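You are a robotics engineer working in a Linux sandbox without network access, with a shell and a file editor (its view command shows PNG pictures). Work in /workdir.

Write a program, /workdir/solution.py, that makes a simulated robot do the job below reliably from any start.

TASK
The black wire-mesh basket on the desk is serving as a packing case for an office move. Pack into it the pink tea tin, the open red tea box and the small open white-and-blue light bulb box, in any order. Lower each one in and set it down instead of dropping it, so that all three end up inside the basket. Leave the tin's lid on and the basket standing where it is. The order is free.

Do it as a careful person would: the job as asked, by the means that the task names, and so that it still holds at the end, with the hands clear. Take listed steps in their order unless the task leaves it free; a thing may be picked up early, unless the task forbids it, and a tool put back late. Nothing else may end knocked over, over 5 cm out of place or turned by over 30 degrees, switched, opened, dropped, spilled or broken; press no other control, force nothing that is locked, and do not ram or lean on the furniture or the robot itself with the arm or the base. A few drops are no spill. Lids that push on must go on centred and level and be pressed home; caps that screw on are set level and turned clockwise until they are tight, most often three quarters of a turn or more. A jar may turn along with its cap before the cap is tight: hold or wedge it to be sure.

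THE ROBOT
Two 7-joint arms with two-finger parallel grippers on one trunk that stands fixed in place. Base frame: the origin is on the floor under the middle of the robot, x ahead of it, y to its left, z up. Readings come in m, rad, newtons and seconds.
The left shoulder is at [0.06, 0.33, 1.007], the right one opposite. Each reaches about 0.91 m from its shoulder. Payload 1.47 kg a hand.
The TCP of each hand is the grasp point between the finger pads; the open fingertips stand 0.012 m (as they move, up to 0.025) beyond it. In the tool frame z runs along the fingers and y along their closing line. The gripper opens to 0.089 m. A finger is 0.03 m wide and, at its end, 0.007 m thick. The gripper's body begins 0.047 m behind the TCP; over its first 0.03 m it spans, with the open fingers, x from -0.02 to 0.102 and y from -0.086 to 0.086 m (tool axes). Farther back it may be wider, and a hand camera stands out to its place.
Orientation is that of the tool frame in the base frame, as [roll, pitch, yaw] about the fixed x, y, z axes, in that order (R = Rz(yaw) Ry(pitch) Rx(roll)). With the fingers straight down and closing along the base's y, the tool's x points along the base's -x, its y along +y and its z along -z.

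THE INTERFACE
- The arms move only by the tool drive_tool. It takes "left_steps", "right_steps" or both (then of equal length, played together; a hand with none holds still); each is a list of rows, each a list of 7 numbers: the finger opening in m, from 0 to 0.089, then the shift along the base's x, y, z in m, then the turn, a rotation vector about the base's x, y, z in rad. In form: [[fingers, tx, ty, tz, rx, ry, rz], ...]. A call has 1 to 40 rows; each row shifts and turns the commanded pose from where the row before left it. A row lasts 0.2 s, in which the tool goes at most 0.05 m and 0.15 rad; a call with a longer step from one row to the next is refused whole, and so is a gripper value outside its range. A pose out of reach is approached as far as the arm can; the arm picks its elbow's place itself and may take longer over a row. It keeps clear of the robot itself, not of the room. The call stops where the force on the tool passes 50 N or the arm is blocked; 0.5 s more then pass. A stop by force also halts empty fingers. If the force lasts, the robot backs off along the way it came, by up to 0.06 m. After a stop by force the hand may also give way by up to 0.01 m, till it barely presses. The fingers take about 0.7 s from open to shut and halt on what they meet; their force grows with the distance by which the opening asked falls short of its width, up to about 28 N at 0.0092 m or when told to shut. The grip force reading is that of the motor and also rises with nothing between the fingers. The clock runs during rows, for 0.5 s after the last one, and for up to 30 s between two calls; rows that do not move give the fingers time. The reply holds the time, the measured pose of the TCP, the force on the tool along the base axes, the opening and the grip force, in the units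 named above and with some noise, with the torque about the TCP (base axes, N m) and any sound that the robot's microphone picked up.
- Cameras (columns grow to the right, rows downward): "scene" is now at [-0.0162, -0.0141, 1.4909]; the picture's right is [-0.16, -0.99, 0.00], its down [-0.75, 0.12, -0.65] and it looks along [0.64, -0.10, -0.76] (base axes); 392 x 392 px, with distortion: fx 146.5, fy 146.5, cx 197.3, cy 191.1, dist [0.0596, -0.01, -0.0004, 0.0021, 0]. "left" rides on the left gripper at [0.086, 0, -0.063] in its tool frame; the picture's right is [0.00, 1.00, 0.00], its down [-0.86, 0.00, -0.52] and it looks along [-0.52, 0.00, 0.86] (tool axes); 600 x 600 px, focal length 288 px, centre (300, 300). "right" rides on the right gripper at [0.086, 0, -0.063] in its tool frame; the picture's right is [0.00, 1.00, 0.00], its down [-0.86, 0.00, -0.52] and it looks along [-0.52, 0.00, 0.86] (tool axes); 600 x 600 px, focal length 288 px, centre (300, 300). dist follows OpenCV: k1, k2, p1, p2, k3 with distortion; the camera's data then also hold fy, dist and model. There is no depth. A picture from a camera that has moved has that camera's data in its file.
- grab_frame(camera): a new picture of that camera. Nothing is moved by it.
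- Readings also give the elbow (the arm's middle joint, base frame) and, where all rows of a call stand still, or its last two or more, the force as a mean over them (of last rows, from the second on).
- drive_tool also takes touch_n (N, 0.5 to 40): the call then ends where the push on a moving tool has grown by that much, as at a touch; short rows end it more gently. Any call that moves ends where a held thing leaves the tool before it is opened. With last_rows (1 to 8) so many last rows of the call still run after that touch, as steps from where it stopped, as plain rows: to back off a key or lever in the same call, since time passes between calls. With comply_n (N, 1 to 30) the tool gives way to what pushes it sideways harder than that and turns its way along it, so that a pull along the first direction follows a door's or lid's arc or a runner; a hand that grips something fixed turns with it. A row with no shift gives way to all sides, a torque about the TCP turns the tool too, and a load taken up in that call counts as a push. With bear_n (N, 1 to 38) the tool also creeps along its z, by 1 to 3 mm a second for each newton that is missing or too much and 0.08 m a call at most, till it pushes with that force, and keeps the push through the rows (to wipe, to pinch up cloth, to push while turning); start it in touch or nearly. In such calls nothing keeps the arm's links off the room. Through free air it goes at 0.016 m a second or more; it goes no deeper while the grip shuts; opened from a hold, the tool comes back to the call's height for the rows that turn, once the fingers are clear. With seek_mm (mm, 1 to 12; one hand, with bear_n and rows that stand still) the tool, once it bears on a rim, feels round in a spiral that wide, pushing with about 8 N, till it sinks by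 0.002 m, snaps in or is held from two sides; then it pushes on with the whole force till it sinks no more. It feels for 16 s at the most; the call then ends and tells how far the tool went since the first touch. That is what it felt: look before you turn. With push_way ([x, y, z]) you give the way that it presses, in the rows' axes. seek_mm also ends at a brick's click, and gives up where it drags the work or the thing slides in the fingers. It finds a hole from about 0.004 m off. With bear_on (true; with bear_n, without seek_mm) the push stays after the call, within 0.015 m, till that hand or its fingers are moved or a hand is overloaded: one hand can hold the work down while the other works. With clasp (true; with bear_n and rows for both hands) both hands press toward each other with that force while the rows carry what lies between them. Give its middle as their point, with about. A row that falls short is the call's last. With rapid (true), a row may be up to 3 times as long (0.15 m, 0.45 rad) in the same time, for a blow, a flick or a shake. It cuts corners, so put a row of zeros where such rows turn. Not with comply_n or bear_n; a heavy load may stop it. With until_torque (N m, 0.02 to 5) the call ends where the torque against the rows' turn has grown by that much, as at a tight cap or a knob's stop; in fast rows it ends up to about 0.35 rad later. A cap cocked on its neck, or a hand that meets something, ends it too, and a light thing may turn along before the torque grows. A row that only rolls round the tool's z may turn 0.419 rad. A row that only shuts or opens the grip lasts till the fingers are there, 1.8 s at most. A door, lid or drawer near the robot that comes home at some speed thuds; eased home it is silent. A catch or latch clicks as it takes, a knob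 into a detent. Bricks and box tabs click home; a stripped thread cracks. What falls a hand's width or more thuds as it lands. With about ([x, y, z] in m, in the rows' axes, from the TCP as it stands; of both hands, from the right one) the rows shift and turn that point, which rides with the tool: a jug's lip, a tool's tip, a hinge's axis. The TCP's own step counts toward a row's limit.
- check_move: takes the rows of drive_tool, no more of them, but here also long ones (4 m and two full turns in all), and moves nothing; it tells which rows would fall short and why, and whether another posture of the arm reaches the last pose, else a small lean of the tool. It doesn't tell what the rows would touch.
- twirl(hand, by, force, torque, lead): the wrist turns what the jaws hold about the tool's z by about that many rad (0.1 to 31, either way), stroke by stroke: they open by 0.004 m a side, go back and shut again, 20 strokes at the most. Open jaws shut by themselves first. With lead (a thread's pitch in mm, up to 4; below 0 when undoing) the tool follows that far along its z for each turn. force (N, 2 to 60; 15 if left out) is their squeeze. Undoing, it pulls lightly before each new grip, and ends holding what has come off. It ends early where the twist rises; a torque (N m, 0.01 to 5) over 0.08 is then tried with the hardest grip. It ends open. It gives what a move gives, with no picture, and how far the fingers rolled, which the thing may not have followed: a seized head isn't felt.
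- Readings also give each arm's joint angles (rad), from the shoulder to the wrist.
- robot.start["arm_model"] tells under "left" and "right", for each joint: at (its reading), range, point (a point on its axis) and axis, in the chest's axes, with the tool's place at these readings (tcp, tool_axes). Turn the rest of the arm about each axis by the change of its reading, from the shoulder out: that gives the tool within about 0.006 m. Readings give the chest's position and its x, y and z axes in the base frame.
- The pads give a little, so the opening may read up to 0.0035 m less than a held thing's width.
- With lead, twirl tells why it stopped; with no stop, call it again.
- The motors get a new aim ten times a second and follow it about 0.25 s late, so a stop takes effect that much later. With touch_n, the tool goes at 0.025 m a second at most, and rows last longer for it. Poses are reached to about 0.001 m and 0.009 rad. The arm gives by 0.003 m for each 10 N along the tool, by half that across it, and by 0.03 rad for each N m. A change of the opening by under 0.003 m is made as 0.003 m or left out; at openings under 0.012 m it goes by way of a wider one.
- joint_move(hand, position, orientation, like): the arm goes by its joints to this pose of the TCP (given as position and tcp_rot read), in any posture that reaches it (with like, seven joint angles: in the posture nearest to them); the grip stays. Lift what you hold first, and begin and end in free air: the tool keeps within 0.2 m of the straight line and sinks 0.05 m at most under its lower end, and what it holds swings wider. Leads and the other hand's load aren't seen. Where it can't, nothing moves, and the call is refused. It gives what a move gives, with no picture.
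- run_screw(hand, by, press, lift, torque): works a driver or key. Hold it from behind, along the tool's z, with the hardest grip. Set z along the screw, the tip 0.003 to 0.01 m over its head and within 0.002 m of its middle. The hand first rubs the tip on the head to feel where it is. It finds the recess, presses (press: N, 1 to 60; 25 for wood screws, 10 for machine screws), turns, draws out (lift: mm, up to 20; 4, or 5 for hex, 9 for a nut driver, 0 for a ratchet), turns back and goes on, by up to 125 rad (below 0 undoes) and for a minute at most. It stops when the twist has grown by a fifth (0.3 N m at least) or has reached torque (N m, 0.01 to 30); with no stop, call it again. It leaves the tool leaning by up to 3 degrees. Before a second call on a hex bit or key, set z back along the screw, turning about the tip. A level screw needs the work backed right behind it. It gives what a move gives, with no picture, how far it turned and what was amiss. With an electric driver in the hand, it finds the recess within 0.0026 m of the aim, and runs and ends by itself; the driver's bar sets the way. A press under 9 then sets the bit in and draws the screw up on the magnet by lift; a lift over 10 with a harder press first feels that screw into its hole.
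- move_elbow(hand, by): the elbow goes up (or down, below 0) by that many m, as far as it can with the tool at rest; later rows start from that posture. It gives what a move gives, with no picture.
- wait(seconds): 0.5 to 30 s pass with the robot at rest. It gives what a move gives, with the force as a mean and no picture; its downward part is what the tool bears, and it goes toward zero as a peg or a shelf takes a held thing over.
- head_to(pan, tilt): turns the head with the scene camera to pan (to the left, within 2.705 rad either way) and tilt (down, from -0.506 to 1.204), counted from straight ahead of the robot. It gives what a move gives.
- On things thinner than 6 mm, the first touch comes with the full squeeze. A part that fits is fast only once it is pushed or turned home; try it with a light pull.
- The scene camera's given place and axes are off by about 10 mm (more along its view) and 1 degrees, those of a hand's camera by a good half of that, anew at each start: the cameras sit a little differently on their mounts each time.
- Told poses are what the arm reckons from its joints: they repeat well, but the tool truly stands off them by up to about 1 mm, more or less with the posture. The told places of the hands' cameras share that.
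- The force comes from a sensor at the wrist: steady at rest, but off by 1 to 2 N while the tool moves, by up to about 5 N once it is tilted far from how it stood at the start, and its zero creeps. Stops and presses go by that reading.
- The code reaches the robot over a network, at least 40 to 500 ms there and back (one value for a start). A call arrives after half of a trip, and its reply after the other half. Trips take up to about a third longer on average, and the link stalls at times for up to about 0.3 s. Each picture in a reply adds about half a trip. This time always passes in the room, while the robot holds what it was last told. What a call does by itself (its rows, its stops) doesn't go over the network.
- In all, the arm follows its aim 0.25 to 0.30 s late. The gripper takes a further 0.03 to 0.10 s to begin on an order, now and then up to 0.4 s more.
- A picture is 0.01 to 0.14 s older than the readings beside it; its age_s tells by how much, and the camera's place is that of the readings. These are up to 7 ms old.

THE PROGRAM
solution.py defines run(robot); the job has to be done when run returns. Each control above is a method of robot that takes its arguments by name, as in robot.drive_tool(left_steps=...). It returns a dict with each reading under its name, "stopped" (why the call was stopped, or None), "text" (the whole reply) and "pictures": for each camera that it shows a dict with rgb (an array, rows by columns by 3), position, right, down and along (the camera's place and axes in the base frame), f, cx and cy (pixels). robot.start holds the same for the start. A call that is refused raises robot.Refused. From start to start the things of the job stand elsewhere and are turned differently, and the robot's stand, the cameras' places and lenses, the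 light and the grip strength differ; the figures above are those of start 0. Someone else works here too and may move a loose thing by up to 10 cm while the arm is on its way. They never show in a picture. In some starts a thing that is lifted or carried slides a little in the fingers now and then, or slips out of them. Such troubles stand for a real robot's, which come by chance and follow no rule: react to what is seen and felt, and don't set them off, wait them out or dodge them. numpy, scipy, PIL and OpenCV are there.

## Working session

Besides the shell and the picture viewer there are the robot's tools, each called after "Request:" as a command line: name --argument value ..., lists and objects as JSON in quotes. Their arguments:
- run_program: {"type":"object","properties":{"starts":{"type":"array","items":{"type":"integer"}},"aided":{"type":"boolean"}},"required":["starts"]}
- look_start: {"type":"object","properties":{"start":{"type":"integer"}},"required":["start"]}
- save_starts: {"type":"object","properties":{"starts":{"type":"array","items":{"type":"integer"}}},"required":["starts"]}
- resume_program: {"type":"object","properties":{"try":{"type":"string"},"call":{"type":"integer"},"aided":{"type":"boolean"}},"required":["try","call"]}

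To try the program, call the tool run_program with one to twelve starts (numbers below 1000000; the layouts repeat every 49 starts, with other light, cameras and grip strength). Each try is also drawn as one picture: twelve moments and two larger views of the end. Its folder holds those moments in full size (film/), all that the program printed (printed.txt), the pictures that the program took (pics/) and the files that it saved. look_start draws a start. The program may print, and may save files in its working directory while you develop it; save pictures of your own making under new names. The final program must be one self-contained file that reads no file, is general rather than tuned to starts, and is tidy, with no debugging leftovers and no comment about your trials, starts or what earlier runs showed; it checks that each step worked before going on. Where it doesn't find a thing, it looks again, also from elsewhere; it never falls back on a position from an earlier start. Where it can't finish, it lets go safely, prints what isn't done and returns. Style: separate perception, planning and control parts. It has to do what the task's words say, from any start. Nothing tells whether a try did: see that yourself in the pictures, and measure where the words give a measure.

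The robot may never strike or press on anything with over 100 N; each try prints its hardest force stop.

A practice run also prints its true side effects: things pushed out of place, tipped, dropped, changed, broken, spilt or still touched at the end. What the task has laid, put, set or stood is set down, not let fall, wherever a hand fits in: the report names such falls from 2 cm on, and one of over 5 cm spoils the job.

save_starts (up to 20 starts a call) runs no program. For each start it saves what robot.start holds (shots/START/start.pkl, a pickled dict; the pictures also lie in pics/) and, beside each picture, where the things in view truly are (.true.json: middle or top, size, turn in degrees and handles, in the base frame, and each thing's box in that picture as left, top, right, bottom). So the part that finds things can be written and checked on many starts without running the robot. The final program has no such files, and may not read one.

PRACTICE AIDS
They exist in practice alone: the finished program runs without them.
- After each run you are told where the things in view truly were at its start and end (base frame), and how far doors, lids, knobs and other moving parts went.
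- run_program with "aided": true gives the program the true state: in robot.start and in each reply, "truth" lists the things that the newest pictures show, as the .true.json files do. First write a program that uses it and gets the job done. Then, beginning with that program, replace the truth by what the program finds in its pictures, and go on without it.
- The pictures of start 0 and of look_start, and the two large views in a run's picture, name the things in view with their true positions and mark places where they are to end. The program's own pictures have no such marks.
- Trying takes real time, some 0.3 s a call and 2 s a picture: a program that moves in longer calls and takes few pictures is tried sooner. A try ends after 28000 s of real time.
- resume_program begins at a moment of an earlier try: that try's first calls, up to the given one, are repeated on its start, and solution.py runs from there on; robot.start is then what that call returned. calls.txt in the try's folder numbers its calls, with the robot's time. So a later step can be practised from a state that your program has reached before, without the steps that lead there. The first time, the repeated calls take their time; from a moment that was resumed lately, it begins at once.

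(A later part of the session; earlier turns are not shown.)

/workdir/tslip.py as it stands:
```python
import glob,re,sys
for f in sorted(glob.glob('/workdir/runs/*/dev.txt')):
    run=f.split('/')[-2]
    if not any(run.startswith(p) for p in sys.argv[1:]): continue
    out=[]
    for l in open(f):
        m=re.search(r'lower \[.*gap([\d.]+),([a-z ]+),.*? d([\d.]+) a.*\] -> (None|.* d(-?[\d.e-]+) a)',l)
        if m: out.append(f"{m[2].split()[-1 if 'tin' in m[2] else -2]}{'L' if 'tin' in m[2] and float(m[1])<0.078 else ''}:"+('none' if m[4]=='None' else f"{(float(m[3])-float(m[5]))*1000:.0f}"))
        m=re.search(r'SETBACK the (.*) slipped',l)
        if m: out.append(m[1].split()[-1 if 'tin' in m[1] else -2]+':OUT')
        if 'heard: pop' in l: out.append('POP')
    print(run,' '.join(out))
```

Request:
run_program --starts '[588,589,590,591,592,593,594,595,596,597,598,599]' --aided false

```text
start 588: the program ran to its end; ended at 296 s after 139 calls; force stops 0; side effects: none; picture: runs/031_start588/film.png
truly, at the start (base frame, m): tea tin middle [0.581, -0.492, 0.806], turned -144.0 degrees; waste paper basket middle [0.534, -0.084, 0.895], turned 32.0 degrees; tea box middle [0.425, -0.493, 0.789], turned -155.0 degrees; light bulb box middle [0.468, 0.305, 0.809], turned 107.0 degrees
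truly, at the end (base frame, m): tea tin middle [0.542, -0.08, 0.912], turned -61.0 degrees; waste paper basket middle [0.534, -0.084, 0.895], turned 32.0 degrees; tea box middle [0.542, -0.078, 0.99], turned 122.0 degrees; light bulb box middle [0.544, -0.08, 0.813], turned -60.0 degrees
truly, parts that move: touchpad slides from 0 (shut) to 1 (open) mm: -0 at the start, -0 to -0 on the way, -0 at the end; camera card door turns from 0 (shut) to 110 (open) degrees: 0 at the start, 0 to 0 on the way, 0 at the end; main mouse button slides from 0 (shut) to 1 (open) mm: -0 at the start, -0 to -0 on the way, -0 at the end; scroll wheel turns from 0 (shut) to 360 (open) degrees: -0 at the start, -0 to -0 on the way, -0 at the end; menu mouse button slides from 0 (shut) to 1 (open) mm: -0 at the start, -0 to -0 on the way, -0 at the end; space bar slides from 0 (shut) to 1 (open) mm: -0 at the start, -0 to -0 on the way, -0 at the end; second control key slides from 0 (shut) to 1 (open) mm: -0 at the start, -0 to -0 on the way, -0 at the end; second alt key slides from 0 (shut) to 1 (open) mm: -0 at the start, -0 to -0 on the way, -0 at the end
Looking again: the light bulb box is not where it was.
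Looking again: the tea box slipped out of the fingers.
Looking again: the tea box slipped out of the fingers.

start 589: the program ran to its end; ended at 323 s after 135 calls; force stops 0; side effects: none; picture: runs/031_start589/film.png
truly, at the start (base frame, m): tea tin middle [0.687, -0.078, 0.806], turned -39.0 degrees; waste paper basket middle [0.553, 0.233, 0.895], turned 122.0 degrees; tea box middle [0.542, -0.279, 0.789], turned 69.0 degrees; light bulb box middle [0.514, 0.538, 0.809], turned -66.0 degrees
truly, at the end (base frame, m): tea tin middle [0.551, 0.24, 0.909], turned 19.0 degrees; waste paper basket middle [0.553, 0.233, 0.895], turned 123.0 degrees; tea box middle [0.553, 0.241, 0.987], turned -88.0 degrees; light bulb box middle [0.554, 0.237, 0.813], turned 1.0 degrees
truly, parts that move: shutter button slides from 0 (shut) to 2 (open) mm: -0 at the start, -0 to -0 on the way, -0 at the end; camera view key slides from 0 (shut) to 1 (open) mm: -0 at the start, -0 to -0 on the way, -0 at the end; camera card door turns from 0 (shut) to 110 (open) degrees: 0 at the start, 0 to 0 on the way, 0 at the end; camera thumb wheel turns from 0 (shut) to 360 (open) degrees: -0 at the start, -0 to -0 on the way, -0 at the end; camera erase key slides from 0 (shut) to 1 (open) mm: -0 at the start, -0 to -0 on the way, -0 at the end; top pedestal drawer slides from 0 (shut) to 455 (open) mm: 0 at the start, 0 to 0 on the way, 0 at the end; control key slides from 0 (shut) to 1 (open) mm: -0 at the start, -0 to -0 on the way, -0 at the end; touchpad slides from 0 (shut) to 1 (open) mm: -0 at the start, -0 to -0 on the way, -0 at the end

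start 590: the program ran to its end; ended at 231 s after 94 calls; force stops 0; side effects: none; picture: runs/031_start590/film.png
truly, at the start (base frame, m): tea tin middle [0.694, -0.38, 0.806], turned -117.0 degrees; waste paper basket middle [0.642, -0.129, 0.895], turned 82.0 degrees; tea box middle [0.553, -0.465, 0.789], turned -96.0 degrees; light bulb box middle [0.552, 0.118, 0.809], turned -41.0 degrees
truly, at the end (base frame, m): tea tin middle [0.639, -0.132, 0.912], turned 87.0 degrees; waste paper basket middle [0.642, -0.129, 0.895], turned 82.0 degrees; tea box middle [0.639, -0.133, 0.987], turned 180.0 degrees; light bulb box middle [0.643, -0.129, 0.813], turned -90.0 degrees
truly, parts that move: touchpad slides from 0 (shut) to 1 (open) mm: -0 at the start, -0 to -0 on the way, -0 at the end; main mouse button slides from 0 (shut) to 1 (open) mm: -0 at the start, -0 to -0 on the way, -0 at the end; scroll wheel turns from 0 (shut) to 360 (open) degrees: -0 at the start, -0 to -0 on the way, -0 at the end; menu mouse button slides from 0 (shut) to 1 (open) mm: -0 at the start, -0 to -0 on the way, -0 at the end; space bar slides from 0 (shut) to 1 (open) mm: -0 at the start, -0 to -0 on the way, -0 at the end; monitor screen turns from 0 (shut) to 20 (open) degrees: -0.1 at the start, -0.1 to -0.1 on the way, -0.1 at the end; right arrow key slides from 0 (shut) to 1 (open) mm: -0 at the start, -0 to -0 on the way, -0 at the end; end key slides from 0 (shut) to 1 (open) mm: -0 at the start, -0 to -0 on the way, -0 at the end

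start 591: the program ran to its end; ended at 226 s after 94 calls; force stops 0; side effects: none; picture: runs/031_start591/film.png
truly, at the start (base frame, m): tea tin middle [0.6, -0.397, 0.806], turned -39.0 degrees; waste paper basket middle [0.571, 0.043, 0.895], turned -27.0 degrees; tea box middle [0.455, -0.318, 0.789], turned -17.0 degrees; light bulb box middle [0.484, 0.359, 0.809], turned 108.0 degrees
truly, at the end (base frame, m): tea tin middle [0.574, 0.041, 0.909], turned 0.0 degrees; waste paper basket middle [0.571, 0.043, 0.895], turned -27.0 degrees; tea box middle [0.574, 0.041, 0.987], turned 90.0 degrees; light bulb box middle [0.573, 0.04, 0.813], turned -180.0 degrees
truly, parts that move: camera card door turns from 0 (shut) to 110 (open) degrees: 0 at the start, 0 to 0 on the way, 0 at the end; shutter button slides from 0 (shut) to 2 (open) mm: -0 at the start, -0 to -0 on the way, -0 at the end; camera view key slides from 0 (shut) to 1 (open) mm: -0 at the start, -0 to -0 on the way, -0 at the end; touchpad slides from 0 (shut) to 1 (open) mm: -0 at the start, -0 to -0 on the way, -0 at the end; space bar slides from 0 (shut) to 1 (open) mm: -0 at the start, -0 to -0 on the way, -0 at the end; second alt key slides from 0 (shut) to 1 (open) mm: -0 at the start, -0 to -0 on the way, -0 at the end; second control key slides from 0 (shut) to 1 (open) mm: -0 at the start, -0 to -0 on the way, -0 at the end; alt key slides from 0 (shut) to 1 (open) mm: -0 at the start, -0 to -0 on the way, -0 at the end

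start 592: the program ran to its end; ended at 263 s after 106 calls; force stops 0; side effects: none; picture: runs/031_start592/film.png
truly, at the start (base frame, m): tea tin middle [0.554, -0.411, 0.806], turned -165.0 degrees; waste paper basket middle [0.543, -0.193, 0.895], turned 167.0 degrees; tea box middle [0.486, -0.532, 0.789], turned -27.0 degrees; light bulb box middle [0.56, 0.211, 0.809], turned 68.0 degrees
truly, at the end (base frame, m): tea tin middle [0.545, -0.197, 0.989], turned 1.0 degrees; waste paper basket middle [0.543, -0.193, 0.895], turned 167.0 degrees; tea box middle [0.544, -0.192, 0.914], turned 91.0 degrees; light bulb box middle [0.545, -0.192, 0.813], turned 0.0 degrees
truly, parts that move: control key slides from 0 (shut) to 1 (open) mm: -0 at the start, -0 to -0 on the way, -0 at the end; touchpad slides from 0 (shut) to 1 (open) mm: -0 at the start, -0 to -0 on the way, -0 at the end; function key slides from 0 (shut) to 1 (open) mm: -0 at the start, -0 to -0 on the way, -0 at the end; menu key slides from 0 (shut) to 1 (open) mm: -0 at the start, -0 to -0 on the way, -0 at the end; alt key slides from 0 (shut) to 1 (open) mm: -0 at the start, -0 to -0 on the way, -0 at the end; down arrow key slides from 0 (shut) to 1 (open) mm: -0 at the start, -0 to -0 on the way, -0 at the end; left arrow key slides from 0 (shut) to 1 (open) mm: -0 at the start, -0 to -0 on the way, -0 at the end; home key slides from 0 (shut) to 1 (open) mm: -0 at the start, -0 to -0 on the way, -0 at the end
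Looking again: the light bulb box is not where it was.

start 593: the program ran to its end; ended at 256 s after 94 calls; force stops 0; side effects: none; picture: runs/031_start593/film.png
truly, at the start (base frame, m): tea tin middle [0.615, -0.495, 0.806], turned 180.0 degrees; waste paper basket middle [0.57, 0.067, 0.895], turned 31.0 degrees; tea box middle [0.482, -0.354, 0.789], turned 119.0 degrees; light bulb box middle [0.54, 0.384, 0.809], turned -14.0 degrees
truly, at the end (base frame, m): tea tin middle [0.57, 0.065, 0.909], turned -1.0 degrees; waste paper basket middle [0.57, 0.067, 0.895], turned 31.0 degrees; tea box middle [0.57, 0.065, 0.987], turned -91.0 degrees; light bulb box middle [0.571, 0.067, 0.813], turned 0.0 degrees
truly, parts that move: camera card door turns from 0 (shut) to 110 (open) degrees: 0 at the start, 0 to 0 on the way, 0 at the end; touchpad slides from 0 (shut) to 1 (open) mm: -0 at the start, -0 to -0 on the way, -0 at the end; second alt key slides from 0 (shut) to 1 (open) mm: -0 at the start, -0 to -0 on the way, -0 at the end; left arrow key slides from 0 (shut) to 1 (open) mm: -0 at the start, -0 to -0 on the way, -0 at the end; space bar slides from 0 (shut) to 1 (open) mm: -0 at the start, -0 to -0 on the way, -0 at the end; second control key slides from 0 (shut) to 1 (open) mm: -0 at the start, -0 to -0 on the way, -0 at the end; down arrow key slides from 0 (shut) to 1 (open) mm: -0 at the start, -0 to -0 on the way, -0 at the end; home key slides from 0 (shut) to 1 (open) mm: -0 at the start, -0 to -0 on the way, -0 at the end

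start 594: the program ran to its end; ended at 286 s after 114 calls; force stops 0; side effects: none; picture: runs/031_start594/film.png
truly, at the start (base frame, m): tea tin middle [0.491, -0.24, 0.806], turned -41.0 degrees; waste paper basket middle [0.643, 0.191, 0.895], turned 86.0 degrees; tea box middle [0.61, -0.061, 0.789], turned 24.0 degrees; light bulb box middle [0.484, 0.41, 0.809], turned -25.0 degrees; lid middle [0.491, -0.24, 0.857], turned -41.0 degrees
truly, at the end (base frame, m): tea tin middle [0.639, 0.189, 0.912], turned -177.0 degrees; waste paper basket middle [0.643, 0.191, 0.895], turned 86.0 degrees; tea box middle [0.64, 0.19, 0.99], turned -3.0 degrees; light bulb box middle [0.643, 0.19, 0.813], turned 0.0 degrees
truly, parts that move: camera card door turns from 0 (shut) to 110 (open) degrees: 0 at the start, 0 to 0 on the way, 0 at the end; shutter button slides from 0 (shut) to 2 (open) mm: -0 at the start, -0 to -0 on the way, -0 at the end; camera view key slides from 0 (shut) to 1 (open) mm: -0 at the start, -0 to -0 on the way, -0 at the end; camera thumb wheel turns from 0 (shut) to 360 (open) degrees: -0 at the start, -0 to -0 on the way, -0 at the end; touchpad slides from 0 (shut) to 1 (open) mm: -0 at the start, -0 to -0 on the way, -0 at the end; control key slides from 0 (shut) to 1 (open) mm: -0 at the start, -0 to -0 on the way, -0 at the end; function key slides from 0 (shut) to 1 (open) mm: -0 at the start, -0 to -0 on the way, -0 at the end; menu key slides from 0 (shut) to 1 (open) mm: -0 at the start, -0 to -0 on the way, -0 at the end

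start 595: the program ran to its end; ended at 268 s after 116 calls; force stops 0; side effects: none; picture: runs/031_start595/film.png
truly, at the start (base frame, m): tea tin middle [0.644, -0.253, 0.806], turned -37.0 degrees; waste paper basket middle [0.597, 0.169, 0.895], turned 179.0 degrees; tea box middle [0.484, -0.371, 0.789], turned 14.0 degrees; light bulb box middle [0.496, 0.542, 0.809], turned -21.0 degrees
truly, at the end (base frame, m): tea tin middle [0.596, 0.169, 0.912], turned -2.0 degrees; waste paper basket middle [0.597, 0.169, 0.895], turned 179.0 degrees; tea box middle [0.596, 0.169, 0.99], turned 0.0 degrees; light bulb box middle [0.598, 0.171, 0.813], turned 1.0 degrees
truly, parts that move: camera view key slides from 0 (shut) to 1 (open) mm: -0 at the start, -0 to -0 on the way, -0 at the end; shutter button slides from 0 (shut) to 2 (open) mm: -0 at the start, -0 to -0 on the way, -0 at the end; camera card door turns from 0 (shut) to 110 (open) degrees: 0 at the start, 0 to 0 on the way, 0 at the end; camera thumb wheel turns from 0 (shut) to 360 (open) degrees: -0 at the start, -0 to -0 on the way, -0 at the end; camera erase key slides from 0 (shut) to 1 (open) mm: -0 at the start, -0 to -0 on the way, -0 at the end; top pedestal drawer slides from 0 (shut) to 455 (open) mm: 0 at the start, 0 to 0 on the way, 0 at the end; touchpad slides from 0 (shut) to 1 (open) mm: -0 at the start, -0 to -0 on the way, -0 at the end; control key slides from 0 (shut) to 1 (open) mm: -0 at the start, -0 to -0 on the way, -0 at the end

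start 596: the program ran to its end; ended at 319 s after 130 calls; force stops 0; side effects: none; picture: runs/031_start596/film.png
truly, at the start (base frame, m): tea tin middle [0.58, -0.305, 0.806], turned 49.0 degrees; waste paper basket middle [0.634, -0.075, 0.895], turned 82.0 degrees; tea box middle [0.533, -0.509, 0.789], turned 138.0 degrees; light bulb box middle [0.576, 0.253, 0.809], turned 5.0 degrees
truly, at the end (base frame, m): tea tin middle [0.619, -0.077, 0.909], turned 89.0 degrees; waste paper basket middle [0.634, -0.075, 0.895], turned 82.0 degrees; tea box middle [0.616, -0.075, 0.987], turned 179.0 degrees; light bulb box middle [0.635, -0.077, 0.813], turned -90.0 degrees
truly, parts that move: touchpad slides from 0 (shut) to 1 (open) mm: -0 at the start, -0 to -0 on the way, -0 at the end; right arrow key slides from 0 (shut) to 1 (open) mm: -0 at the start, -0 to -0 on the way, -0 at the end; end key slides from 0 (shut) to 1 (open) mm: -0 at the start, -0 to -0 on the way, -0 at the end; second control key slides from 0 (shut) to 1 (open) mm: -0 at the start, -0 to -0 on the way, -0 at the end; up arrow key slides from 0 (shut) to 1 (open) mm: -0 at the start, -0 to -0 on the way, -0 at the end; second alt key slides from 0 (shut) to 1 (open) mm: -0 at the start, -0 to -0 on the way, -0 at the end; second shift key slides from 0 (shut) to 1 (open) mm: -0 at the start, -0 to -0 on the way, -0 at the end; slash key slides from 0 (shut) to 1 (open) mm: -0 at the start, -0 to -0 on the way, -0 at the end
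Looking again: the tea box slipped out of the fingers.

start 597: the program ran to its end; ended at 260 s after 113 calls; force stops 0; side effects: none; picture: runs/031_start597/film.png
truly, at the start (base frame, m): tea tin middle [0.662, -0.269, 0.806], turned -103.0 degrees; waste paper basket middle [0.537, 0.032, 0.895], turned 89.0 degrees; tea box middle [0.488, -0.38, 0.789], turned 50.0 degrees; light bulb box middle [0.554, 0.413, 0.809], turned -27.0 degrees
truly, at the end (base frame, m): tea tin middle [0.538, 0.031, 0.912], turned -177.0 degrees; waste paper basket middle [0.537, 0.032, 0.895], turned 89.0 degrees; tea box middle [0.538, 0.032, 0.987], turned 88.0 degrees; light bulb box middle [0.536, 0.033, 0.813], turned 0.0 degrees
truly, parts that move: camera card door turns from 0 (shut) to 110 (open) degrees: 0 at the start, 0 to 0 on the way, 0 at the end; touchpad slides from 0 (shut) to 1 (open) mm: -0 at the start, -0 to -0 on the way, -0 at the end; left arrow key slides from 0 (shut) to 1 (open) mm: -0 at the start, -0 to -0 on the way, -0 at the end; down arrow key slides from 0 (shut) to 1 (open) mm: -0 at the start, -0 to -0 on the way, -0 at the end; second control key slides from 0 (shut) to 1 (open) mm: -0 at the start, -0 to -0 on the way, -0 at the end; second alt key slides from 0 (shut) to 1 (open) mm: -0 at the start, -0 to -0 on the way, -0 at the end; right arrow key slides from 0 (shut) to 1 (open) mm: -0 at the start, -0 to -0 on the way, -0 at the end; home key slides from 0 (shut) to 1 (open) mm: -0 at the start, -0 to -0 on the way, -0 at the end
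Looking again: the tea tin slipped out of the fingers.

start 598: the program ran to its end; ended at 315 s after 114 calls; force stops 0; side effects: none; picture: runs/031_start598/film.png
truly, at the start (base frame, m): tea tin middle [0.689, -0.203, 0.806], turned -45.0 degrees; waste paper basket middle [0.688, 0.162, 0.895], turned 1.0 degrees; tea box middle [0.517, -0.193, 0.789], turned 88.0 degrees; light bulb box middle [0.477, 0.234, 0.809], turned 77.0 degrees
truly, at the end (base frame, m): tea tin middle [0.686, 0.161, 0.909], turned 119.0 degrees; waste paper basket middle [0.688, 0.162, 0.895], turned 1.0 degrees; tea box middle [0.685, 0.162, 0.987], turned -151.0 degrees; light bulb box middle [0.686, 0.163, 0.813], turned 120.0 degrees
truly, parts that move: touchpad slides from 0 (shut) to 1 (open) mm: -0 at the start, -0 to -0 on the way, -0 at the end; control key slides from 0 (shut) to 1 (open) mm: -0 at the start, -0 to -0 on the way, -0 at the end; function key slides from 0 (shut) to 1 (open) mm: -0 at the start, -0 to -0 on the way, -0 at the end; menu key slides from 0 (shut) to 1 (open) mm: -0 at the start, -0 to -0 on the way, -0 at the end; alt key slides from 0 (shut) to 1 (open) mm: -0 at the start, -0 to -0 on the way, -0 at the end; shift key slides from 0 (shut) to 1 (open) mm: -0 at the start, -0 to -0 on the way, -0 at the end; letter z key slides from 0 (shut) to 1 (open) mm: -0 at the start, -0 to -0 on the way, -0 at the end; letter x key slides from 0 (shut) to 1 (open) mm: -0 at the start, -0 to -0 on the way, -0 at the end

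start 599: the program ran to its end; ended at 283 s after 115 calls; force stops 0; side effects: none; picture: runs/031_start599/film.png
truly, at the start (base frame, m): tea tin middle [0.629, -0.455, 0.806], turned -49.0 degrees; waste paper basket middle [0.598, -0.136, 0.895], turned 63.0 degrees; tea box middle [0.553, -0.584, 0.789], turned 18.0 degrees; light bulb box middle [0.502, 0.219, 0.809], turned -163.0 degrees
truly, at the end (base frame, m): tea tin middle [0.601, -0.137, 0.909], turned 99.0 degrees; waste paper basket middle [0.598, -0.136, 0.895], turned 63.0 degrees; tea box middle [0.601, -0.135, 0.987], turned 89.0 degrees; light bulb box middle [0.601, -0.136, 0.813], turned 0.0 degrees
truly, parts that move: touchpad slides from 0 (shut) to 1 (open) mm: -0 at the start, -0 to -0 on the way, -0 at the end; function key slides from 0 (shut) to 1 (open) mm: -0 at the start, -0 to -0 on the way, -0 at the end; menu key slides from 0 (shut) to 1 (open) mm: -0 at the start, -0 to -0 on the way, -0 at the end; right arrow key slides from 0 (shut) to 1 (open) mm: -0 at the start, -0 to -0 on the way, -0 at the end; down arrow key slides from 0 (shut) to 1 (open) mm: -0 at the start, -0 to -0 on the way, -0 at the end; left arrow key slides from 0 (shut) to 1 (open) mm: -0 at the start, -0 to -0 on the way, -0 at the end; end key slides from 0 (shut) to 1 (open) mm: -0 at the start, -0 to -0 on the way, -0 at the end; up arrow key slides from 0 (shut) to 1 (open) mm: -0 at the start, -0 to -0 on the way, -0 at the end
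```

View /workdir/runs/031_start596/film.png

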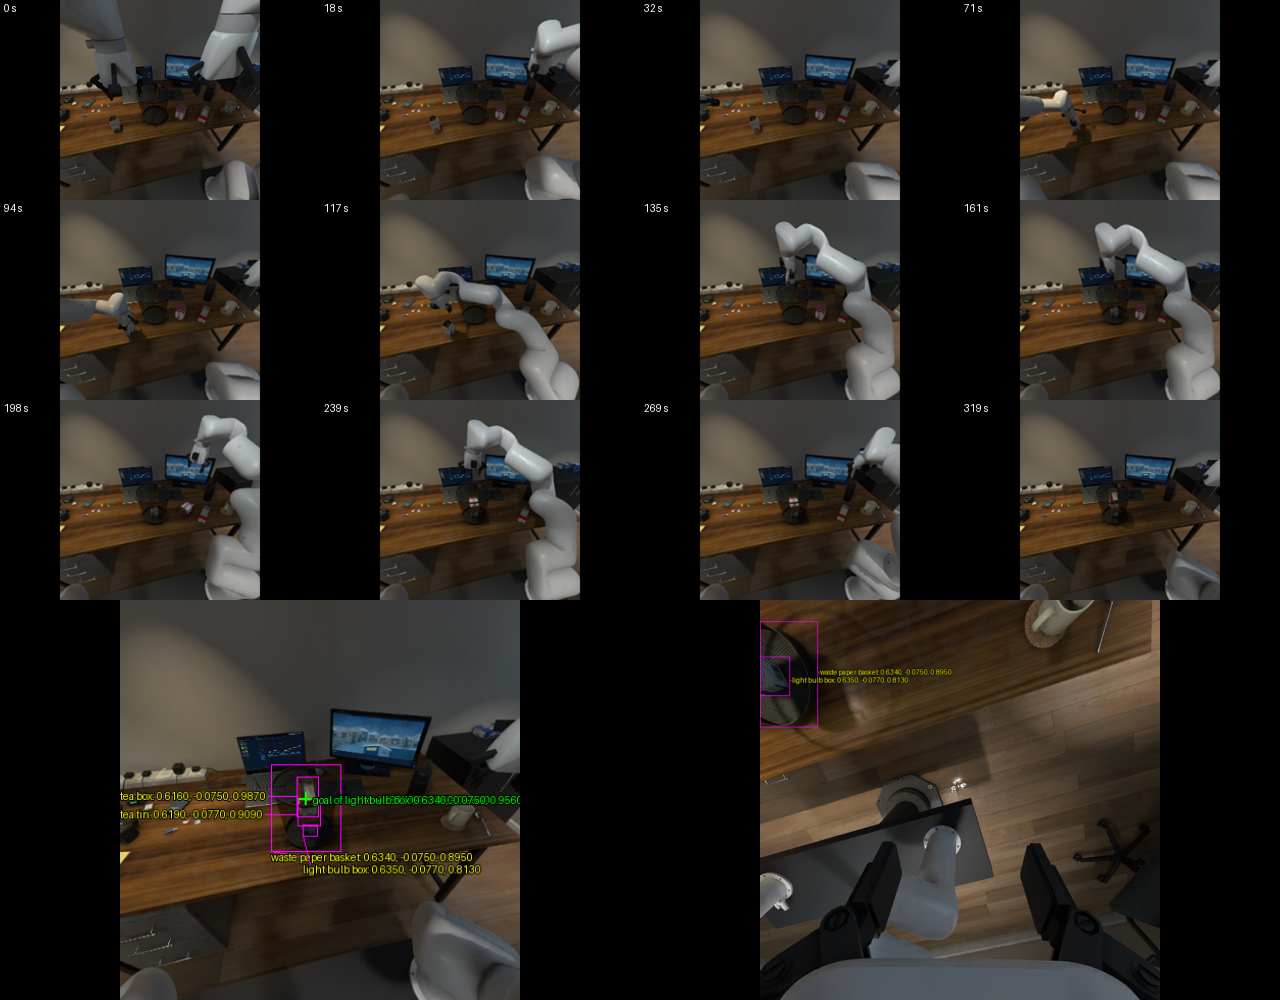

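```bash
cd /workdir && grep -v -E 'cand|locate|glimpses' runs/031_start596/dev.txt | cut -c1-230; python3 tslip.py 031
```

```text
  35.2 #18 seek [tea tin,[[0.34,0.86],[-0.85,0.85]],0.88] -> None Box(0.581,-0.305,48,h0.116,b0.750)
  35.2 #18 seek [tea box,[[0.34,0.86],[-0.85,0.85]],0.88] -> None Box(0.534,-0.509,138,h0.078,b0.750)
  35.2 #18 seek [light bulb box,[[0.34,0.86],[-0.85,0.85]],0.88] -> None Box(0.576,0.252,5,h0.118,b0.750)
  35.2 #18 survey [0.88] -> None [ 0.634 -0.075]
  35.2 #18 next_move [] -> [light bulb box,shift tw0.00 c3.4 left[ 0.576  0.252  0.836 -1.487  0.   ] d0.0320 a0.000 cost0.0] 
  60.5 #21 refit [light bulb box] -> True Box(0.576,0.250,5,h0.118,b0.750)
  65.0 #23 refit [light bulb box] -> True Box(0.576,0.251,5,h0.118,b0.750)
  71.3 #26 close_on [left@[0.576 0.251 0.836] gap0.0608,light bulb box,left[ 0.576  0.251  0.836 -1.487  0.   ] d0.0320 a0.000 cost0.0,0.0] -> None 
  96.8 #31 lower [left@[0.5   0.14  0.836] gap0.0608,light bulb box,left[ 0.5    0.14   0.836 -2.195  0.   ] d0.0320 a0.000 cost1.4,True] -> left[ 0.5    0.14   0.836 -2.195  0.   ] d0.0319 a0.000 cost1.4 
 103.9 #37 refit [light bulb box,0.03] -> True Box(0.500,0.141,-125,h0.118,b0.750)
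 103.9 #37 next_move [] -> [light bulb box,pack tw0.00 c1.4 right[ 0.5    0.141  0.836 -0.611  0.25 ] d0.0320 a0.000 cost0.8] 
 117.3 #41 refit [light bulb box] -> True Box(0.501,0.143,-125,h0.118,b0.750)
 123.0 #43 refit [light bulb box] -> True Box(0.500,0.143,-126,h0.118,b0.750)
 129.6 #46 close_on [right@[0.5   0.143 0.836] gap0.0608,light bulb box,right[ 0.5    0.143  0.836 -0.63   0.25 ] d0.0320 a0.000 cost0.8,0.0] -> None 
 135.1 #49 follow_basket [0.11] -> False [ 0.634 -0.075]
 153.1 #52 lower [right@[ 0.634 -0.075  0.846] gap0.0605,light bulb box,right[ 0.634 -0.075  0.841 -1.571  0.25 ] d0.0320 a0.000 cost0.6,True] -> right[ 0.634 -0.075  0.846 -1.571  0.25 ] d0.0275 a0.000 cost0.6 
 161.1 #58 refit [light bulb box,0.03] -> True Box(0.631,-0.077,-91,h0.118,b0.755)
 161.1 #58 next_move [] -> [tea tin,tip tw-0.26 c3.3 right[ 0.572 -0.297  0.857 -0.727  0.22 ] d0.0090 a-0.012 cost1.7] 
 169.0 #61 refit [tea tin] -> True Box(0.579,-0.304,47,h0.116,b0.750)
 173.8 #63 refit [tea tin] -> True Box(0.580,-0.304,48,h0.116,b0.750)
 179.5 #66 close_on [right@[ 0.571 -0.296  0.857] gap0.0815,tea tin,right[ 0.571 -0.296  0.857 -0.727  0.22 ] d0.0090 a-0.012 cost1.7,0.078] -> None 
 195.9 #73 refit [tea tin,0.03] -> True Box(0.633,-0.384,-56,h0.082,b0.750)
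 195.9 #73 tip [right@[ 0.647 -0.461  1.19 ] gap0.0888,tea tin,right[ 0.571 -0.296  0.857 -0.727  0.22 ] d0.0090 a-0.012 cost1.7,-0.262] -> None 
 195.9 #73 next_move [] -> [tea tin,pack tw0.00 c0.4 right[ 0.633 -0.384  0.8   -0.978  0.   ] d0.0320 a0.000 cost0.0] 
 200.8 #76 refit [tea tin] -> True Box(0.633,-0.384,-57,h0.082,b0.750)
 205.3 #78 refit [tea tin] -> True Box(0.634,-0.386,-57,h0.082,b0.750)
 211.6 #81 close_on [right@[ 0.634 -0.387  0.801] gap0.0737,tea tin,right[ 0.634 -0.386  0.8   -0.996  0.   ] d0.0320 a0.000 cost0.0,0.0] -> None 
 218.0 #84 follow_basket [0.11] -> False [ 0.634 -0.075]
 232.4 #87 lower [right@[ 0.632 -0.077  0.927] gap0.0737,tea tin,right[ 0.632 -0.077  0.923 -0.013  0.   ] d0.0320 a0.000 cost0.4,True] -> right[ 0.632 -0.077  0.927 -0.013  0.   ] d0.0279 a0.000 cost0.4 
 239.0 #93 refit [tea tin,0.03] -> True Box(0.619,-0.076,-1,h0.082,b0.873)
 239.0 #93 next_move [] -> [tea box,pack tw0.00 c0.1 right[ 0.534 -0.509  0.796 -0.742  0.   ] d0.0320 a0.000 cost0.0] 
 246.7 #96 refit [tea box] -> True Box(0.533,-0.509,138,h0.078,b0.750)
 251.1 #98 refit [tea box] -> True Box(0.533,-0.508,138,h0.078,b0.750)
 257.3 #101 close_on [right@[ 0.534 -0.507  0.797] gap0.0648,tea box,right[ 0.533 -0.508  0.796 -0.742  0.   ] d0.0320 a0.000 cost0.0,0.0] -> None 
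 260.5 #102 STOP stopped in row 11 (right hand): the held thing left the tool; the commanded pose is now the measured one
 260.5 #102 heard: thud
 264.5 #104 SETBACK the tea box slipped out of the fingers [ 0.549 -0.507  1.189]
 271.5 #110 follow_basket [0.2] -> False [ 0.634 -0.075]
 271.5 #110 seek [tea box,[[0.34,0.799],[-0.757,-0.257]],0.7] -> None Box(0.550,-0.509,138,h0.078,b0.750)
 271.5 #110 next_move [] -> [tea box,pack tw0.00 c0.1 right[ 0.55  -0.509  0.796 -0.733  0.   ] d0.0320 a0.000 cost0.0] 
 278.8 #113 refit [tea box] -> True Box(0.549,-0.507,138,h0.078,b0.750)
 283.3 #115 refit [tea box] -> True Box(0.550,-0.506,138,h0.078,b0.750)
 289.6 #118 close_on [right@[ 0.55  -0.507  0.797] gap0.0648,tea box,right[ 0.55  -0.506  0.796 -0.739  0.   ] d0.0320 a0.000 cost0.0,0.0] -> None 
 296.5 #121 follow_basket [0.11] -> False [ 0.634 -0.075]
 307.6 #123 lower [right@[ 0.619 -0.076  1.004] gap0.0645,tea box,right[ 0.619 -0.076  1.001 -0.013  0.   ] d0.0320 a0.000 cost0.1,True] -> right[ 0.619 -0.076  1.004 -0.013  0.   ] d0.0287 a0.000 cost0.1 
 313.8 #129 refit [tea box,0.03] -> True Box(0.619,-0.077,0,h0.078,b0.955)
 313.8 #129 next_move [] -> None 
031_start588 bulb:12 tinL:4 tea:OUT tea:OUT tea:-2
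031_start589 bulb:0 tinL:-0 tinL:-1 tea:1 tea:-5
031_start590 bulb:-1 tinL:2 tea:-6
031_start591 bulb:-0 tinL:-1 tea:-5
031_start592 bulb:-3 tea:3 tinL:-0
031_start593 bulb:-0 tinL:-0 tea:-4
031_start594 bulb:0 tinL:1 tinL:1 tea:-2
031_start595 bulb:0 tinL:1 tea:1 tea:-2
031_start596 bulb:0 bulb:5 tinL:4 tea:OUT tea:3
031_start597 bulb:4 tin:OUT tinL:1 tea:3
031_start598 bulb:-1 tinL:0 tinL:-1 tea:-6
031_start599 bulb:1 bulb:-1 tinL:-1 tea:-5
```

Request:
run_program --starts '[600,601,602,603,604,605,606,607,608,609,610,611]' --aided false

```text
start 600: the program ran to its end; ended at 258 s after 107 calls; force stops 0; side effects: tea tin was dropped, not set down; picture: runs/032_start600/film.png
truly, at the start (base frame, m): tea tin middle [0.682, -0.334, 0.806], turned -78.0 degrees; waste paper basket middle [0.561, -0.092, 0.895], turned 51.0 degrees; tea box middle [0.499, -0.433, 0.789], turned -55.0 degrees; light bulb box middle [0.624, 0.344, 0.809], turned 156.0 degrees
truly, at the end (base frame, m): tea tin middle [0.549, -0.055, 0.81], turned -63.0 degrees; waste paper basket middle [0.561, -0.091, 0.895], turned 51.0 degrees; tea box middle [0.571, -0.088, 0.913], turned 120.0 degrees; light bulb box middle [0.592, -0.127, 0.813], turned -65.0 degrees
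truly, parts that move: camera card door turns from 0 (shut) to 110 (open) degrees: 0 at the start, 0 to 0 on the way, 0 at the end; shutter button slides from 0 (shut) to 2 (open) mm: -0 at the start, -0 to -0 on the way, -0 at the end; camera view key slides from 0 (shut) to 1 (open) mm: -0 at the start, -0 to -0 on the way, -0 at the end; camera thumb wheel turns from 0 (shut) to 360 (open) degrees: -0 at the start, -0 to -0 on the way, -0 at the end; touchpad slides from 0 (shut) to 1 (open) mm: -0 at the start, -0 to -0 on the way, -0 at the end; top pedestal drawer slides from 0 (shut) to 455 (open) mm: 0 at the start, 0 to 0 on the way, 0 at the end; main mouse button slides from 0 (shut) to 1 (open) mm: -0 at the start, -0 to -0 on the way, -0 at the end; second alt key slides from 0 (shut) to 1 (open) mm: -0 at the start, -0 to -0 on the way, -0 at the end
Looking again: the tea tin does not rest as it was put.

start 601: the program ran to its end; ended at 250 s after 106 calls; force stops 0; side effects: none; picture: runs/032_start601/film.png
truly, at the start (base frame, m): tea tin middle [0.479, -0.37, 0.806], turned 57.0 degrees; waste paper basket middle [0.572, -0.05, 0.895], turned 136.0 degrees; tea box middle [0.529, -0.584, 0.789], turned -147.0 degrees; light bulb box middle [0.53, 0.231, 0.809], turned 98.0 degrees
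truly, at the end (base frame, m): tea tin middle [0.583, -0.047, 0.912], turned -149.0 degrees; waste paper basket middle [0.572, -0.05, 0.895], turned 136.0 degrees; tea box middle [0.584, -0.049, 0.99], turned -59.0 degrees; light bulb box middle [0.584, -0.044, 0.813], turned -60.0 degrees
truly, parts that move: touchpad slides from 0 (shut) to 1 (open) mm: -0 at the start, -0 to -0 on the way, -0 at the end; camera card door turns from 0 (shut) to 110 (open) degrees: 0 at the start, 0 to 0 on the way, 0 at the end; space bar slides from 0 (shut) to 1 (open) mm: -0 at the start, -0 to -0 on the way, -0 at the end; end key slides from 0 (shut) to 1 (open) mm: -0 at the start, -0 to -0 on the way, -0 at the end; alt key slides from 0 (shut) to 1 (open) mm: -0 at the start, -0 to -0 on the way, -0 at the end; letter n key slides from 0 (shut) to 1 (open) mm: -0 at the start, -0 to -0 on the way, -0 at the end; letter b key slides from 0 (shut) to 1 (open) mm: -0 at the start, -0 to -0 on the way, -0 at the end; second shift key slides from 0 (shut) to 1 (open) mm: -0 at the start, -0 to -0 on the way, -0 at the end
Looking again: the light bulb box is not where it was.

start 602: the program ran to its end; ended at 242 s after 94 calls; force stops 0; side effects: none; picture: runs/032_start602/film.png
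truly, at the start (base frame, m): tea tin middle [0.501, -0.418, 0.806], turned 69.0 degrees; waste paper basket middle [0.534, -0.21, 0.895], turned -92.0 degrees; tea box middle [0.49, -0.559, 0.789], turned 24.0 degrees; light bulb box middle [0.491, 0.004, 0.809], turned 4.0 degrees
truly, at the end (base frame, m): tea tin middle [0.531, -0.208, 0.989], turned -166.0 degrees; waste paper basket middle [0.534, -0.21, 0.895], turned -92.0 degrees; tea box middle [0.533, -0.21, 0.914], turned 1.0 degrees; light bulb box middle [0.534, -0.21, 0.813], turned -90.0 degrees; lid middle [0.582, -0.209, 0.991], turned -167.0 degrees
truly, parts that move: touchpad slides from 0 (shut) to 1 (open) mm: -0 at the start, -0 to -0 on the way, -0 at the end; menu mouse button slides from 0 (shut) to 1 (open) mm: -0 at the start, -0 to -0 on the way, -0 at the end; scroll wheel turns from 0 (shut) to 360 (open) degrees: -0 at the start, -0 to -0 on the way, -0 at the end; main mouse button slides from 0 (shut) to 1 (open) mm: -0 at the start, -0 to -0 on the way, -0 at the end

start 603: the program ran to its end; ended at 347 s after 125 calls; force stops 0; side effects: none; picture: runs/032_start603/film.png
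truly, at the start (base frame, m): tea tin middle [0.7, -0.458, 0.806], turned -159.0 degrees; waste paper basket middle [0.596, -0.137, 0.895], turned 23.0 degrees; tea box middle [0.526, -0.437, 0.789], turned 1.0 degrees; light bulb box middle [0.665, 0.216, 0.809], turned -152.0 degrees
truly, at the end (base frame, m): tea tin middle [0.596, -0.142, 0.912], turned -1.0 degrees; waste paper basket middle [0.596, -0.137, 0.895], turned 23.0 degrees; tea box middle [0.597, -0.142, 0.99], turned 89.0 degrees; light bulb box middle [0.597, -0.137, 0.813], turned 90.0 degrees
truly, parts that move: touchpad slides from 0 (shut) to 1 (open) mm: -0 at the start, -0 to -0 on the way, -0 at the end; control key slides from 0 (shut) to 1 (open) mm: -0 at the start, -0 to -0 on the way, -0 at the end; function key slides from 0 (shut) to 1 (open) mm: -0 at the start, -0 to -0 on the way, -0 at the end; menu key slides from 0 (shut) to 1 (open) mm: -0 at the start, -0 to -0 on the way, -0 at the end; alt key slides from 0 (shut) to 1 (open) mm: -0 at the start, -0 to -0 on the way, -0 at the end; shift key slides from 0 (shut) to 1 (open) mm: -0 at the start, -0 to -0 on the way, -0 at the end; letter z key slides from 0 (shut) to 1 (open) mm: -0 at the start, -0 to -0 on the way, -0 at the end; letter x key slides from 0 (shut) to 1 (open) mm: -0 at the start, -0 to -0 on the way, -0 at the end
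Looking again: the light bulb box is not where it was.

start 604: the program ran to its end; ended at 314 s after 116 calls; force stops 0; side effects: none; picture: runs/032_start604/film.png
truly, at the start (base frame, m): tea tin middle [0.632, -0.155, 0.806], turned 92.0 degrees; waste paper basket middle [0.558, 0.254, 0.895], turned -86.0 degrees; tea box middle [0.524, -0.26, 0.789], turned -104.0 degrees; light bulb box middle [0.58, 0.52, 0.809], turned 28.0 degrees
truly, at the end (base frame, m): tea tin middle [0.56, 0.258, 0.912], turned -114.0 degrees; waste paper basket middle [0.558, 0.254, 0.895], turned -86.0 degrees; tea box middle [0.561, 0.26, 0.99], turned 90.0 degrees; light bulb box middle [0.56, 0.255, 0.813], turned 90.0 degrees; lid middle [0.559, 0.309, 0.912], turned -115.0 degrees
truly, parts that move: shutter button slides from 0 (shut) to 2 (open) mm: -0 at the start, -0 to -0 on the way, -0 at the end; camera view key slides from 0 (shut) to 1 (open) mm: -0 at the start, -0 to -0 on the way, -0 at the end; camera card door turns from 0 (shut) to 110 (open) degrees: 0 at the start, 0 to 0 on the way, 0 at the end; camera thumb wheel turns from 0 (shut) to 360 (open) degrees: -0 at the start, -0 to -0 on the way, -0 at the end; camera erase key slides from 0 (shut) to 1 (open) mm: -0 at the start, -0 to -0 on the way, -0 at the end; top pedestal drawer slides from 0 (shut) to 455 (open) mm: 0 at the start, 0 to 0 on the way, 0 at the end; touchpad slides from 0 (shut) to 1 (open) mm: -0 at the start, -0 to -0 on the way, -0 at the end; control key slides from 0 (shut) to 1 (open) mm: -0 at the start, -0 to -0 on the way, -0 at the end

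start 605: the program ran to its end; ended at 243 s after 94 calls; force stops 0; side effects: none; picture: runs/032_start605/film.png
truly, at the start (base frame, m): tea tin middle [0.614, -0.326, 0.806], turned 7.0 degrees; waste paper basket middle [0.599, -0.092, 0.895], turned 100.0 degrees; tea box middle [0.652, -0.489, 0.789], turned -81.0 degrees; light bulb box middle [0.531, 0.235, 0.809], turned 74.0 degrees
truly, at the end (base frame, m): tea tin middle [0.606, -0.091, 0.909], turned 21.0 degrees; waste paper basket middle [0.599, -0.092, 0.895], turned 100.0 degrees; tea box middle [0.606, -0.089, 0.987], turned 119.0 degrees; light bulb box middle [0.606, -0.091, 0.813], turned -151.0 degrees
truly, parts that move: touchpad slides from 0 (shut) to 1 (open) mm: -0 at the start, -0 to -0 on the way, -0 at the end; main mouse button slides from 0 (shut) to 1 (open) mm: -0 at the start, -0 to -0 on the way, -0 at the end; scroll wheel turns from 0 (shut) to 360 (open) degrees: -0 at the start, -0 to -0 on the way, -0 at the end; menu mouse button slides from 0 (shut) to 1 (open) mm: -0 at the start, -0 to -0 on the way, -0 at the end; second control key slides from 0 (shut) to 1 (open) mm: -0 at the start, -0 to -0 on the way, -0 at the end; second alt key slides from 0 (shut) to 1 (open) mm: -0 at the start, -0 to -0 on the way, -0 at the end; space bar slides from 0 (shut) to 1 (open) mm: -0 at the start, -0 to -0 on the way, -0 at the end; slash key slides from 0 (shut) to 1 (open) mm: -0 at the start, -0 to -0 on the way, -0 at the end

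start 606: the program ran to its end; ended at 221 s after 96 calls; force stops 0; side effects: none; picture: runs/032_start606/film.png
truly, at the start (base frame, m): tea tin middle [0.675, -0.31, 0.806], turned -90.0 degrees; waste paper basket middle [0.546, -0.084, 0.895], turned 169.0 degrees; tea box middle [0.549, -0.35, 0.789], turned -176.0 degrees; light bulb box middle [0.449, 0.182, 0.809], turned 163.0 degrees
truly, at the end (base frame, m): tea tin middle [0.555, -0.08, 0.989], turned -50.0 degrees; waste paper basket middle [0.546, -0.084, 0.895], turned 169.0 degrees; tea box middle [0.555, -0.081, 0.914], turned 120.0 degrees; light bulb box middle [0.555, -0.081, 0.813], turned -60.0 degrees
truly, parts that move: touchpad slides from 0 (shut) to 1 (open) mm: -0 at the start, -0 to -0 on the way, -0 at the end; main mouse button slides from 0 (shut) to 1 (open) mm: -0 at the start, -0 to -0 on the way, -0 at the end; scroll wheel turns from 0 (shut) to 360 (open) degrees: -0 at the start, -0 to -0 on the way, -0 at the end; menu mouse button slides from 0 (shut) to 1 (open) mm: -0 at the start, -0 to -0 on the way, -0 at the end; space bar slides from 0 (shut) to 1 (open) mm: -0 at the start, -0 to -0 on the way, -0 at the end; right arrow key slides from 0 (shut) to 1 (open) mm: -0 at the start, -0 to -0 on the way, -0 at the end; down arrow key slides from 0 (shut) to 1 (open) mm: -0 at the start, -0 to -0 on the way, -0 at the end; left arrow key slides from 0 (shut) to 1 (open) mm: -0 at the start, -0 to -0 on the way, -0 at the end

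start 607: the program ran to its end; ended at 394 s after 161 calls; force stops 0; side effects: none; picture: runs/032_start607/film.png
truly, at the start (base frame, m): tea tin middle [0.649, -0.153, 0.806], turned -173.0 degrees; waste paper basket middle [0.565, 0.277, 0.895], turned -34.0 degrees; tea box middle [0.499, -0.218, 0.789], turned -119.0 degrees; light bulb box middle [0.469, 0.556, 0.809], turned 21.0 degrees
truly, at the end (base frame, m): tea tin middle [0.564, 0.281, 0.912], turned -149.0 degrees; waste paper basket middle [0.565, 0.277, 0.895], turned -34.0 degrees; tea box middle [0.564, 0.283, 0.99], turned 121.0 degrees; light bulb box middle [0.564, 0.281, 0.813], turned 120.0 degrees
truly, parts that move: camera card door turns from 0 (shut) to 110 (open) degrees: 0 at the start, 0 to 0 on the way, 0 at the end; camera view key slides from 0 (shut) to 1 (open) mm: -0 at the start, -0 to -0 on the way, -0 at the end; shutter button slides from 0 (shut) to 2 (open) mm: -0 at the start, -0 to -0 on the way, -0 at the end; camera thumb wheel turns from 0 (shut) to 360 (open) degrees: -0 at the start, -0 to -0 on the way, -0 at the end; camera erase key slides from 0 (shut) to 1 (open) mm: -0 at the start, -0 to -0 on the way, -0 at the end; camera power dial turns from 0 (shut) to 60 (open) degrees: 0 at the start, 0 to 0 on the way, 0 at the end; top pedestal drawer slides from 0 (shut) to 455 (open) mm: 0 at the start, 0 to 0 on the way, 0 at the end; touchpad slides from 0 (shut) to 1 (open) mm: -0 at the start, -0 to -0 on the way, -0 at the end
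Looking again: the light bulb box is not where it was.
Looking again: the tea box slipped out of the fingers.
Looking again: the tea box slipped out of the fingers.

start 608: the program ran to its end; ended at 251 s after 96 calls; force stops 0; side effects: none; picture: runs/032_start608/film.png
truly, at the start (base frame, m): tea tin middle [0.567, -0.231, 0.806], turned -143.0 degrees; waste paper basket middle [0.632, 0.052, 0.895], turned -22.0 degrees; tea box middle [0.516, -0.358, 0.789], turned 171.0 degrees; light bulb box middle [0.606, 0.37, 0.809], turned -128.0 degrees; lid middle [0.567, -0.231, 0.857], turned -143.0 degrees
truly, at the end (base frame, m): tea tin middle [0.632, 0.052, 0.909], turned 90.0 degrees; waste paper basket middle [0.632, 0.052, 0.895], turned -22.0 degrees; tea box middle [0.631, 0.053, 0.987], turned 179.0 degrees; light bulb box middle [0.632, 0.051, 0.813], turned -89.0 degrees
truly, parts that move: camera card door turns from 0 (shut) to 110 (open) degrees: 0 at the start, 0 to 0 on the way, 0 at the end; shutter button slides from 0 (shut) to 2 (open) mm: -0 at the start, -0 to -0 on the way, -0 at the end; camera view key slides from 0 (shut) to 1 (open) mm: -0 at the start, -0 to -0 on the way, -0 at the end; camera thumb wheel turns from 0 (shut) to 360 (open) degrees: -0 at the start, -0 to -0 on the way, -0 at the end; touchpad slides from 0 (shut) to 1 (open) mm: -0 at the start, -0 to -0 on the way, -0 at the end; space bar slides from 0 (shut) to 1 (open) mm: -0 at the start, -0 to -0 on the way, -0 at the end; second alt key slides from 0 (shut) to 1 (open) mm: -0 at the start, -0 to -0 on the way, -0 at the end; alt key slides from 0 (shut) to 1 (open) mm: -0 at the start, -0 to -0 on the way, -0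 at the end

start 609: the program ran to its end; ended at 272 s after 113 calls; force stops 0; side effects: none; picture: runs/032_start609/film.png
truly, at the start (base frame, m): tea tin middle [0.671, -0.327, 0.806], turned 87.0 degrees; waste paper basket middle [0.635, -0.094, 0.895], turned 101.0 degrees; tea box middle [0.587, -0.454, 0.789], turned 166.0 degrees; light bulb box middle [0.564, 0.201, 0.809], turned 101.0 degrees
truly, at the end (base frame, m): tea tin middle [0.629, -0.093, 0.989], turned -172.0 degrees; waste paper basket middle [0.635, -0.094, 0.895], turned 101.0 degrees; tea box middle [0.632, -0.094, 0.914], turned 179.0 degrees; light bulb box middle [0.636, -0.094, 0.813], turned 90.0 degrees
truly, parts that move: touchpad slides from 0 (shut) to 1 (open) mm: -0 at the start, -0 to -0 on the way, -0 at the end; right arrow key slides from 0 (shut) to 1 (open) mm: -0 at the start, -0 to -0 on the way, -0 at the end; down arrow key slides from 0 (shut) to 1 (open) mm: -0 at the start, -0 to -0 on the way, -0 at the end; left arrow key slides from 0 (shut) to 1 (open) mm: -0 at the start, -0 to -0 on the way, -0 at the end; end key slides from 0 (shut) to 1 (open) mm: -0 at the start, -0 to -0 on the way, -0 at the end; up arrow key slides from 0 (shut) to 1 (open) mm: -0 at the start, -0 to -0 on the way, -0 at the end; second control key slides from 0 (shut) to 1 (open) mm: -0 at the start, -0 to -0 on the way, -0 at the end; home key slides from 0 (shut) to 1 (open) mm: -0 at the start, -0 to -0 on the way, -0 at the end

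start 610: the program ran to its end; ended at 277 s after 124 calls; force stops 0; side effects: none; picture: runs/032_start610/film.png
truly, at the start (base frame, m): tea tin middle [0.614, -0.124, 0.806], turned -108.0 degrees; waste paper basket middle [0.589, 0.12, 0.895], turned 108.0 degrees; tea box middle [0.453, -0.184, 0.789], turned 135.0 degrees; light bulb box middle [0.407, 0.353, 0.809], turned -62.0 degrees
truly, at the end (base frame, m): tea tin middle [0.586, 0.121, 0.912], turned 159.0 degrees; waste paper basket middle [0.589, 0.12, 0.895], turned 108.0 degrees; tea box middle [0.585, 0.121, 0.99], turned 178.0 degrees; light bulb box middle [0.59, 0.122, 0.813], turned 0.0 degrees
truly, parts that move: camera card door turns from 0 (shut) to 110 (open) degrees: 0 at the start, 0 to 0 on the way, 0 at the end; shutter button slides from 0 (shut) to 2 (open) mm: -0 at the start, -0 to -0 on the way, -0 at the end; camera view key slides from 0 (shut) to 1 (open) mm: -0 at the start, -0 to -0 on the way, -0 at the end; camera thumb wheel turns from 0 (shut) to 360 (open) degrees: -0 at the start, -0 to -0 on the way, -0 at the end; top pedestal drawer slides from 0 (shut) to 455 (open) mm: 0 at the start, 0 to 0 on the way, 0 at the end; touchpad slides from 0 (shut) to 1 (open) mm: -0 at the start, -0 to -0 on the way, -0 at the end; control key slides from 0 (shut) to 1 (open) mm: -0 at the start, -0 to -0 on the way, -0 at the end; function key slides from 0 (shut) to 1 (open) mm: -0 at the start, -0 to -0 on the way, -0 at the end
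Looking again: the light bulb box is not where it was.
Looking again: the tea tin slipped out of the fingers.

start 611: the program ran to its end; ended at 343 s after 137 calls; force stops 0; side effects: none; picture: runs/032_start611/film.png
truly, at the start (base frame, m): tea tin middle [0.691, -0.125, 0.806], turned -104.0 degrees; waste paper basket middle [0.625, 0.173, 0.895], turned -90.0 degrees; tea box middle [0.673, -0.312, 0.789], turned 156.0 degrees; light bulb box middle [0.555, 0.363, 0.809], turned -72.0 degrees
truly, at the end (base frame, m): tea tin middle [0.625, 0.173, 0.909], turned 178.0 degrees; waste paper basket middle [0.625, 0.173, 0.895], turned -90.0 degrees; tea box middle [0.626, 0.173, 0.987], turned 89.0 degrees; light bulb box middle [0.624, 0.173, 0.813], turned 179.0 degrees
truly, parts that move: camera card door turns from 0 (shut) to 110 (open) degrees: 0 at the start, 0 to 0 on the way, 0 at the end; camera thumb wheel turns from 0 (shut) to 360 (open) degrees: -0 at the start, -0 to -0 on the way, -0 at the end; camera erase key slides from 0 (shut) to 1 (open) mm: -0 at the start, -0 to -0 on the way, -0 at the end; touchpad slides from 0 (shut) to 1 (open) mm: -0 at the start, -0 to -0 on the way, -0 at the end; menu mouse button slides from 0 (shut) to 1 (open) mm: -0 at the start, -0 to -0 on the way, -0 at the end; right arrow key slides from 0 (shut) to 1 (open) mm: -0 at the start, -0 to -0 on the way, -0 at the end; down arrow key slides from 0 (shut) to 1 (open) mm: -0 at the start, -0 to -0 on the way, -0 at the end; left arrow key slides from 0 (shut) to 1 (open) mm: -0 at the start, -0 to -0 on the way, -0 at the end
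```

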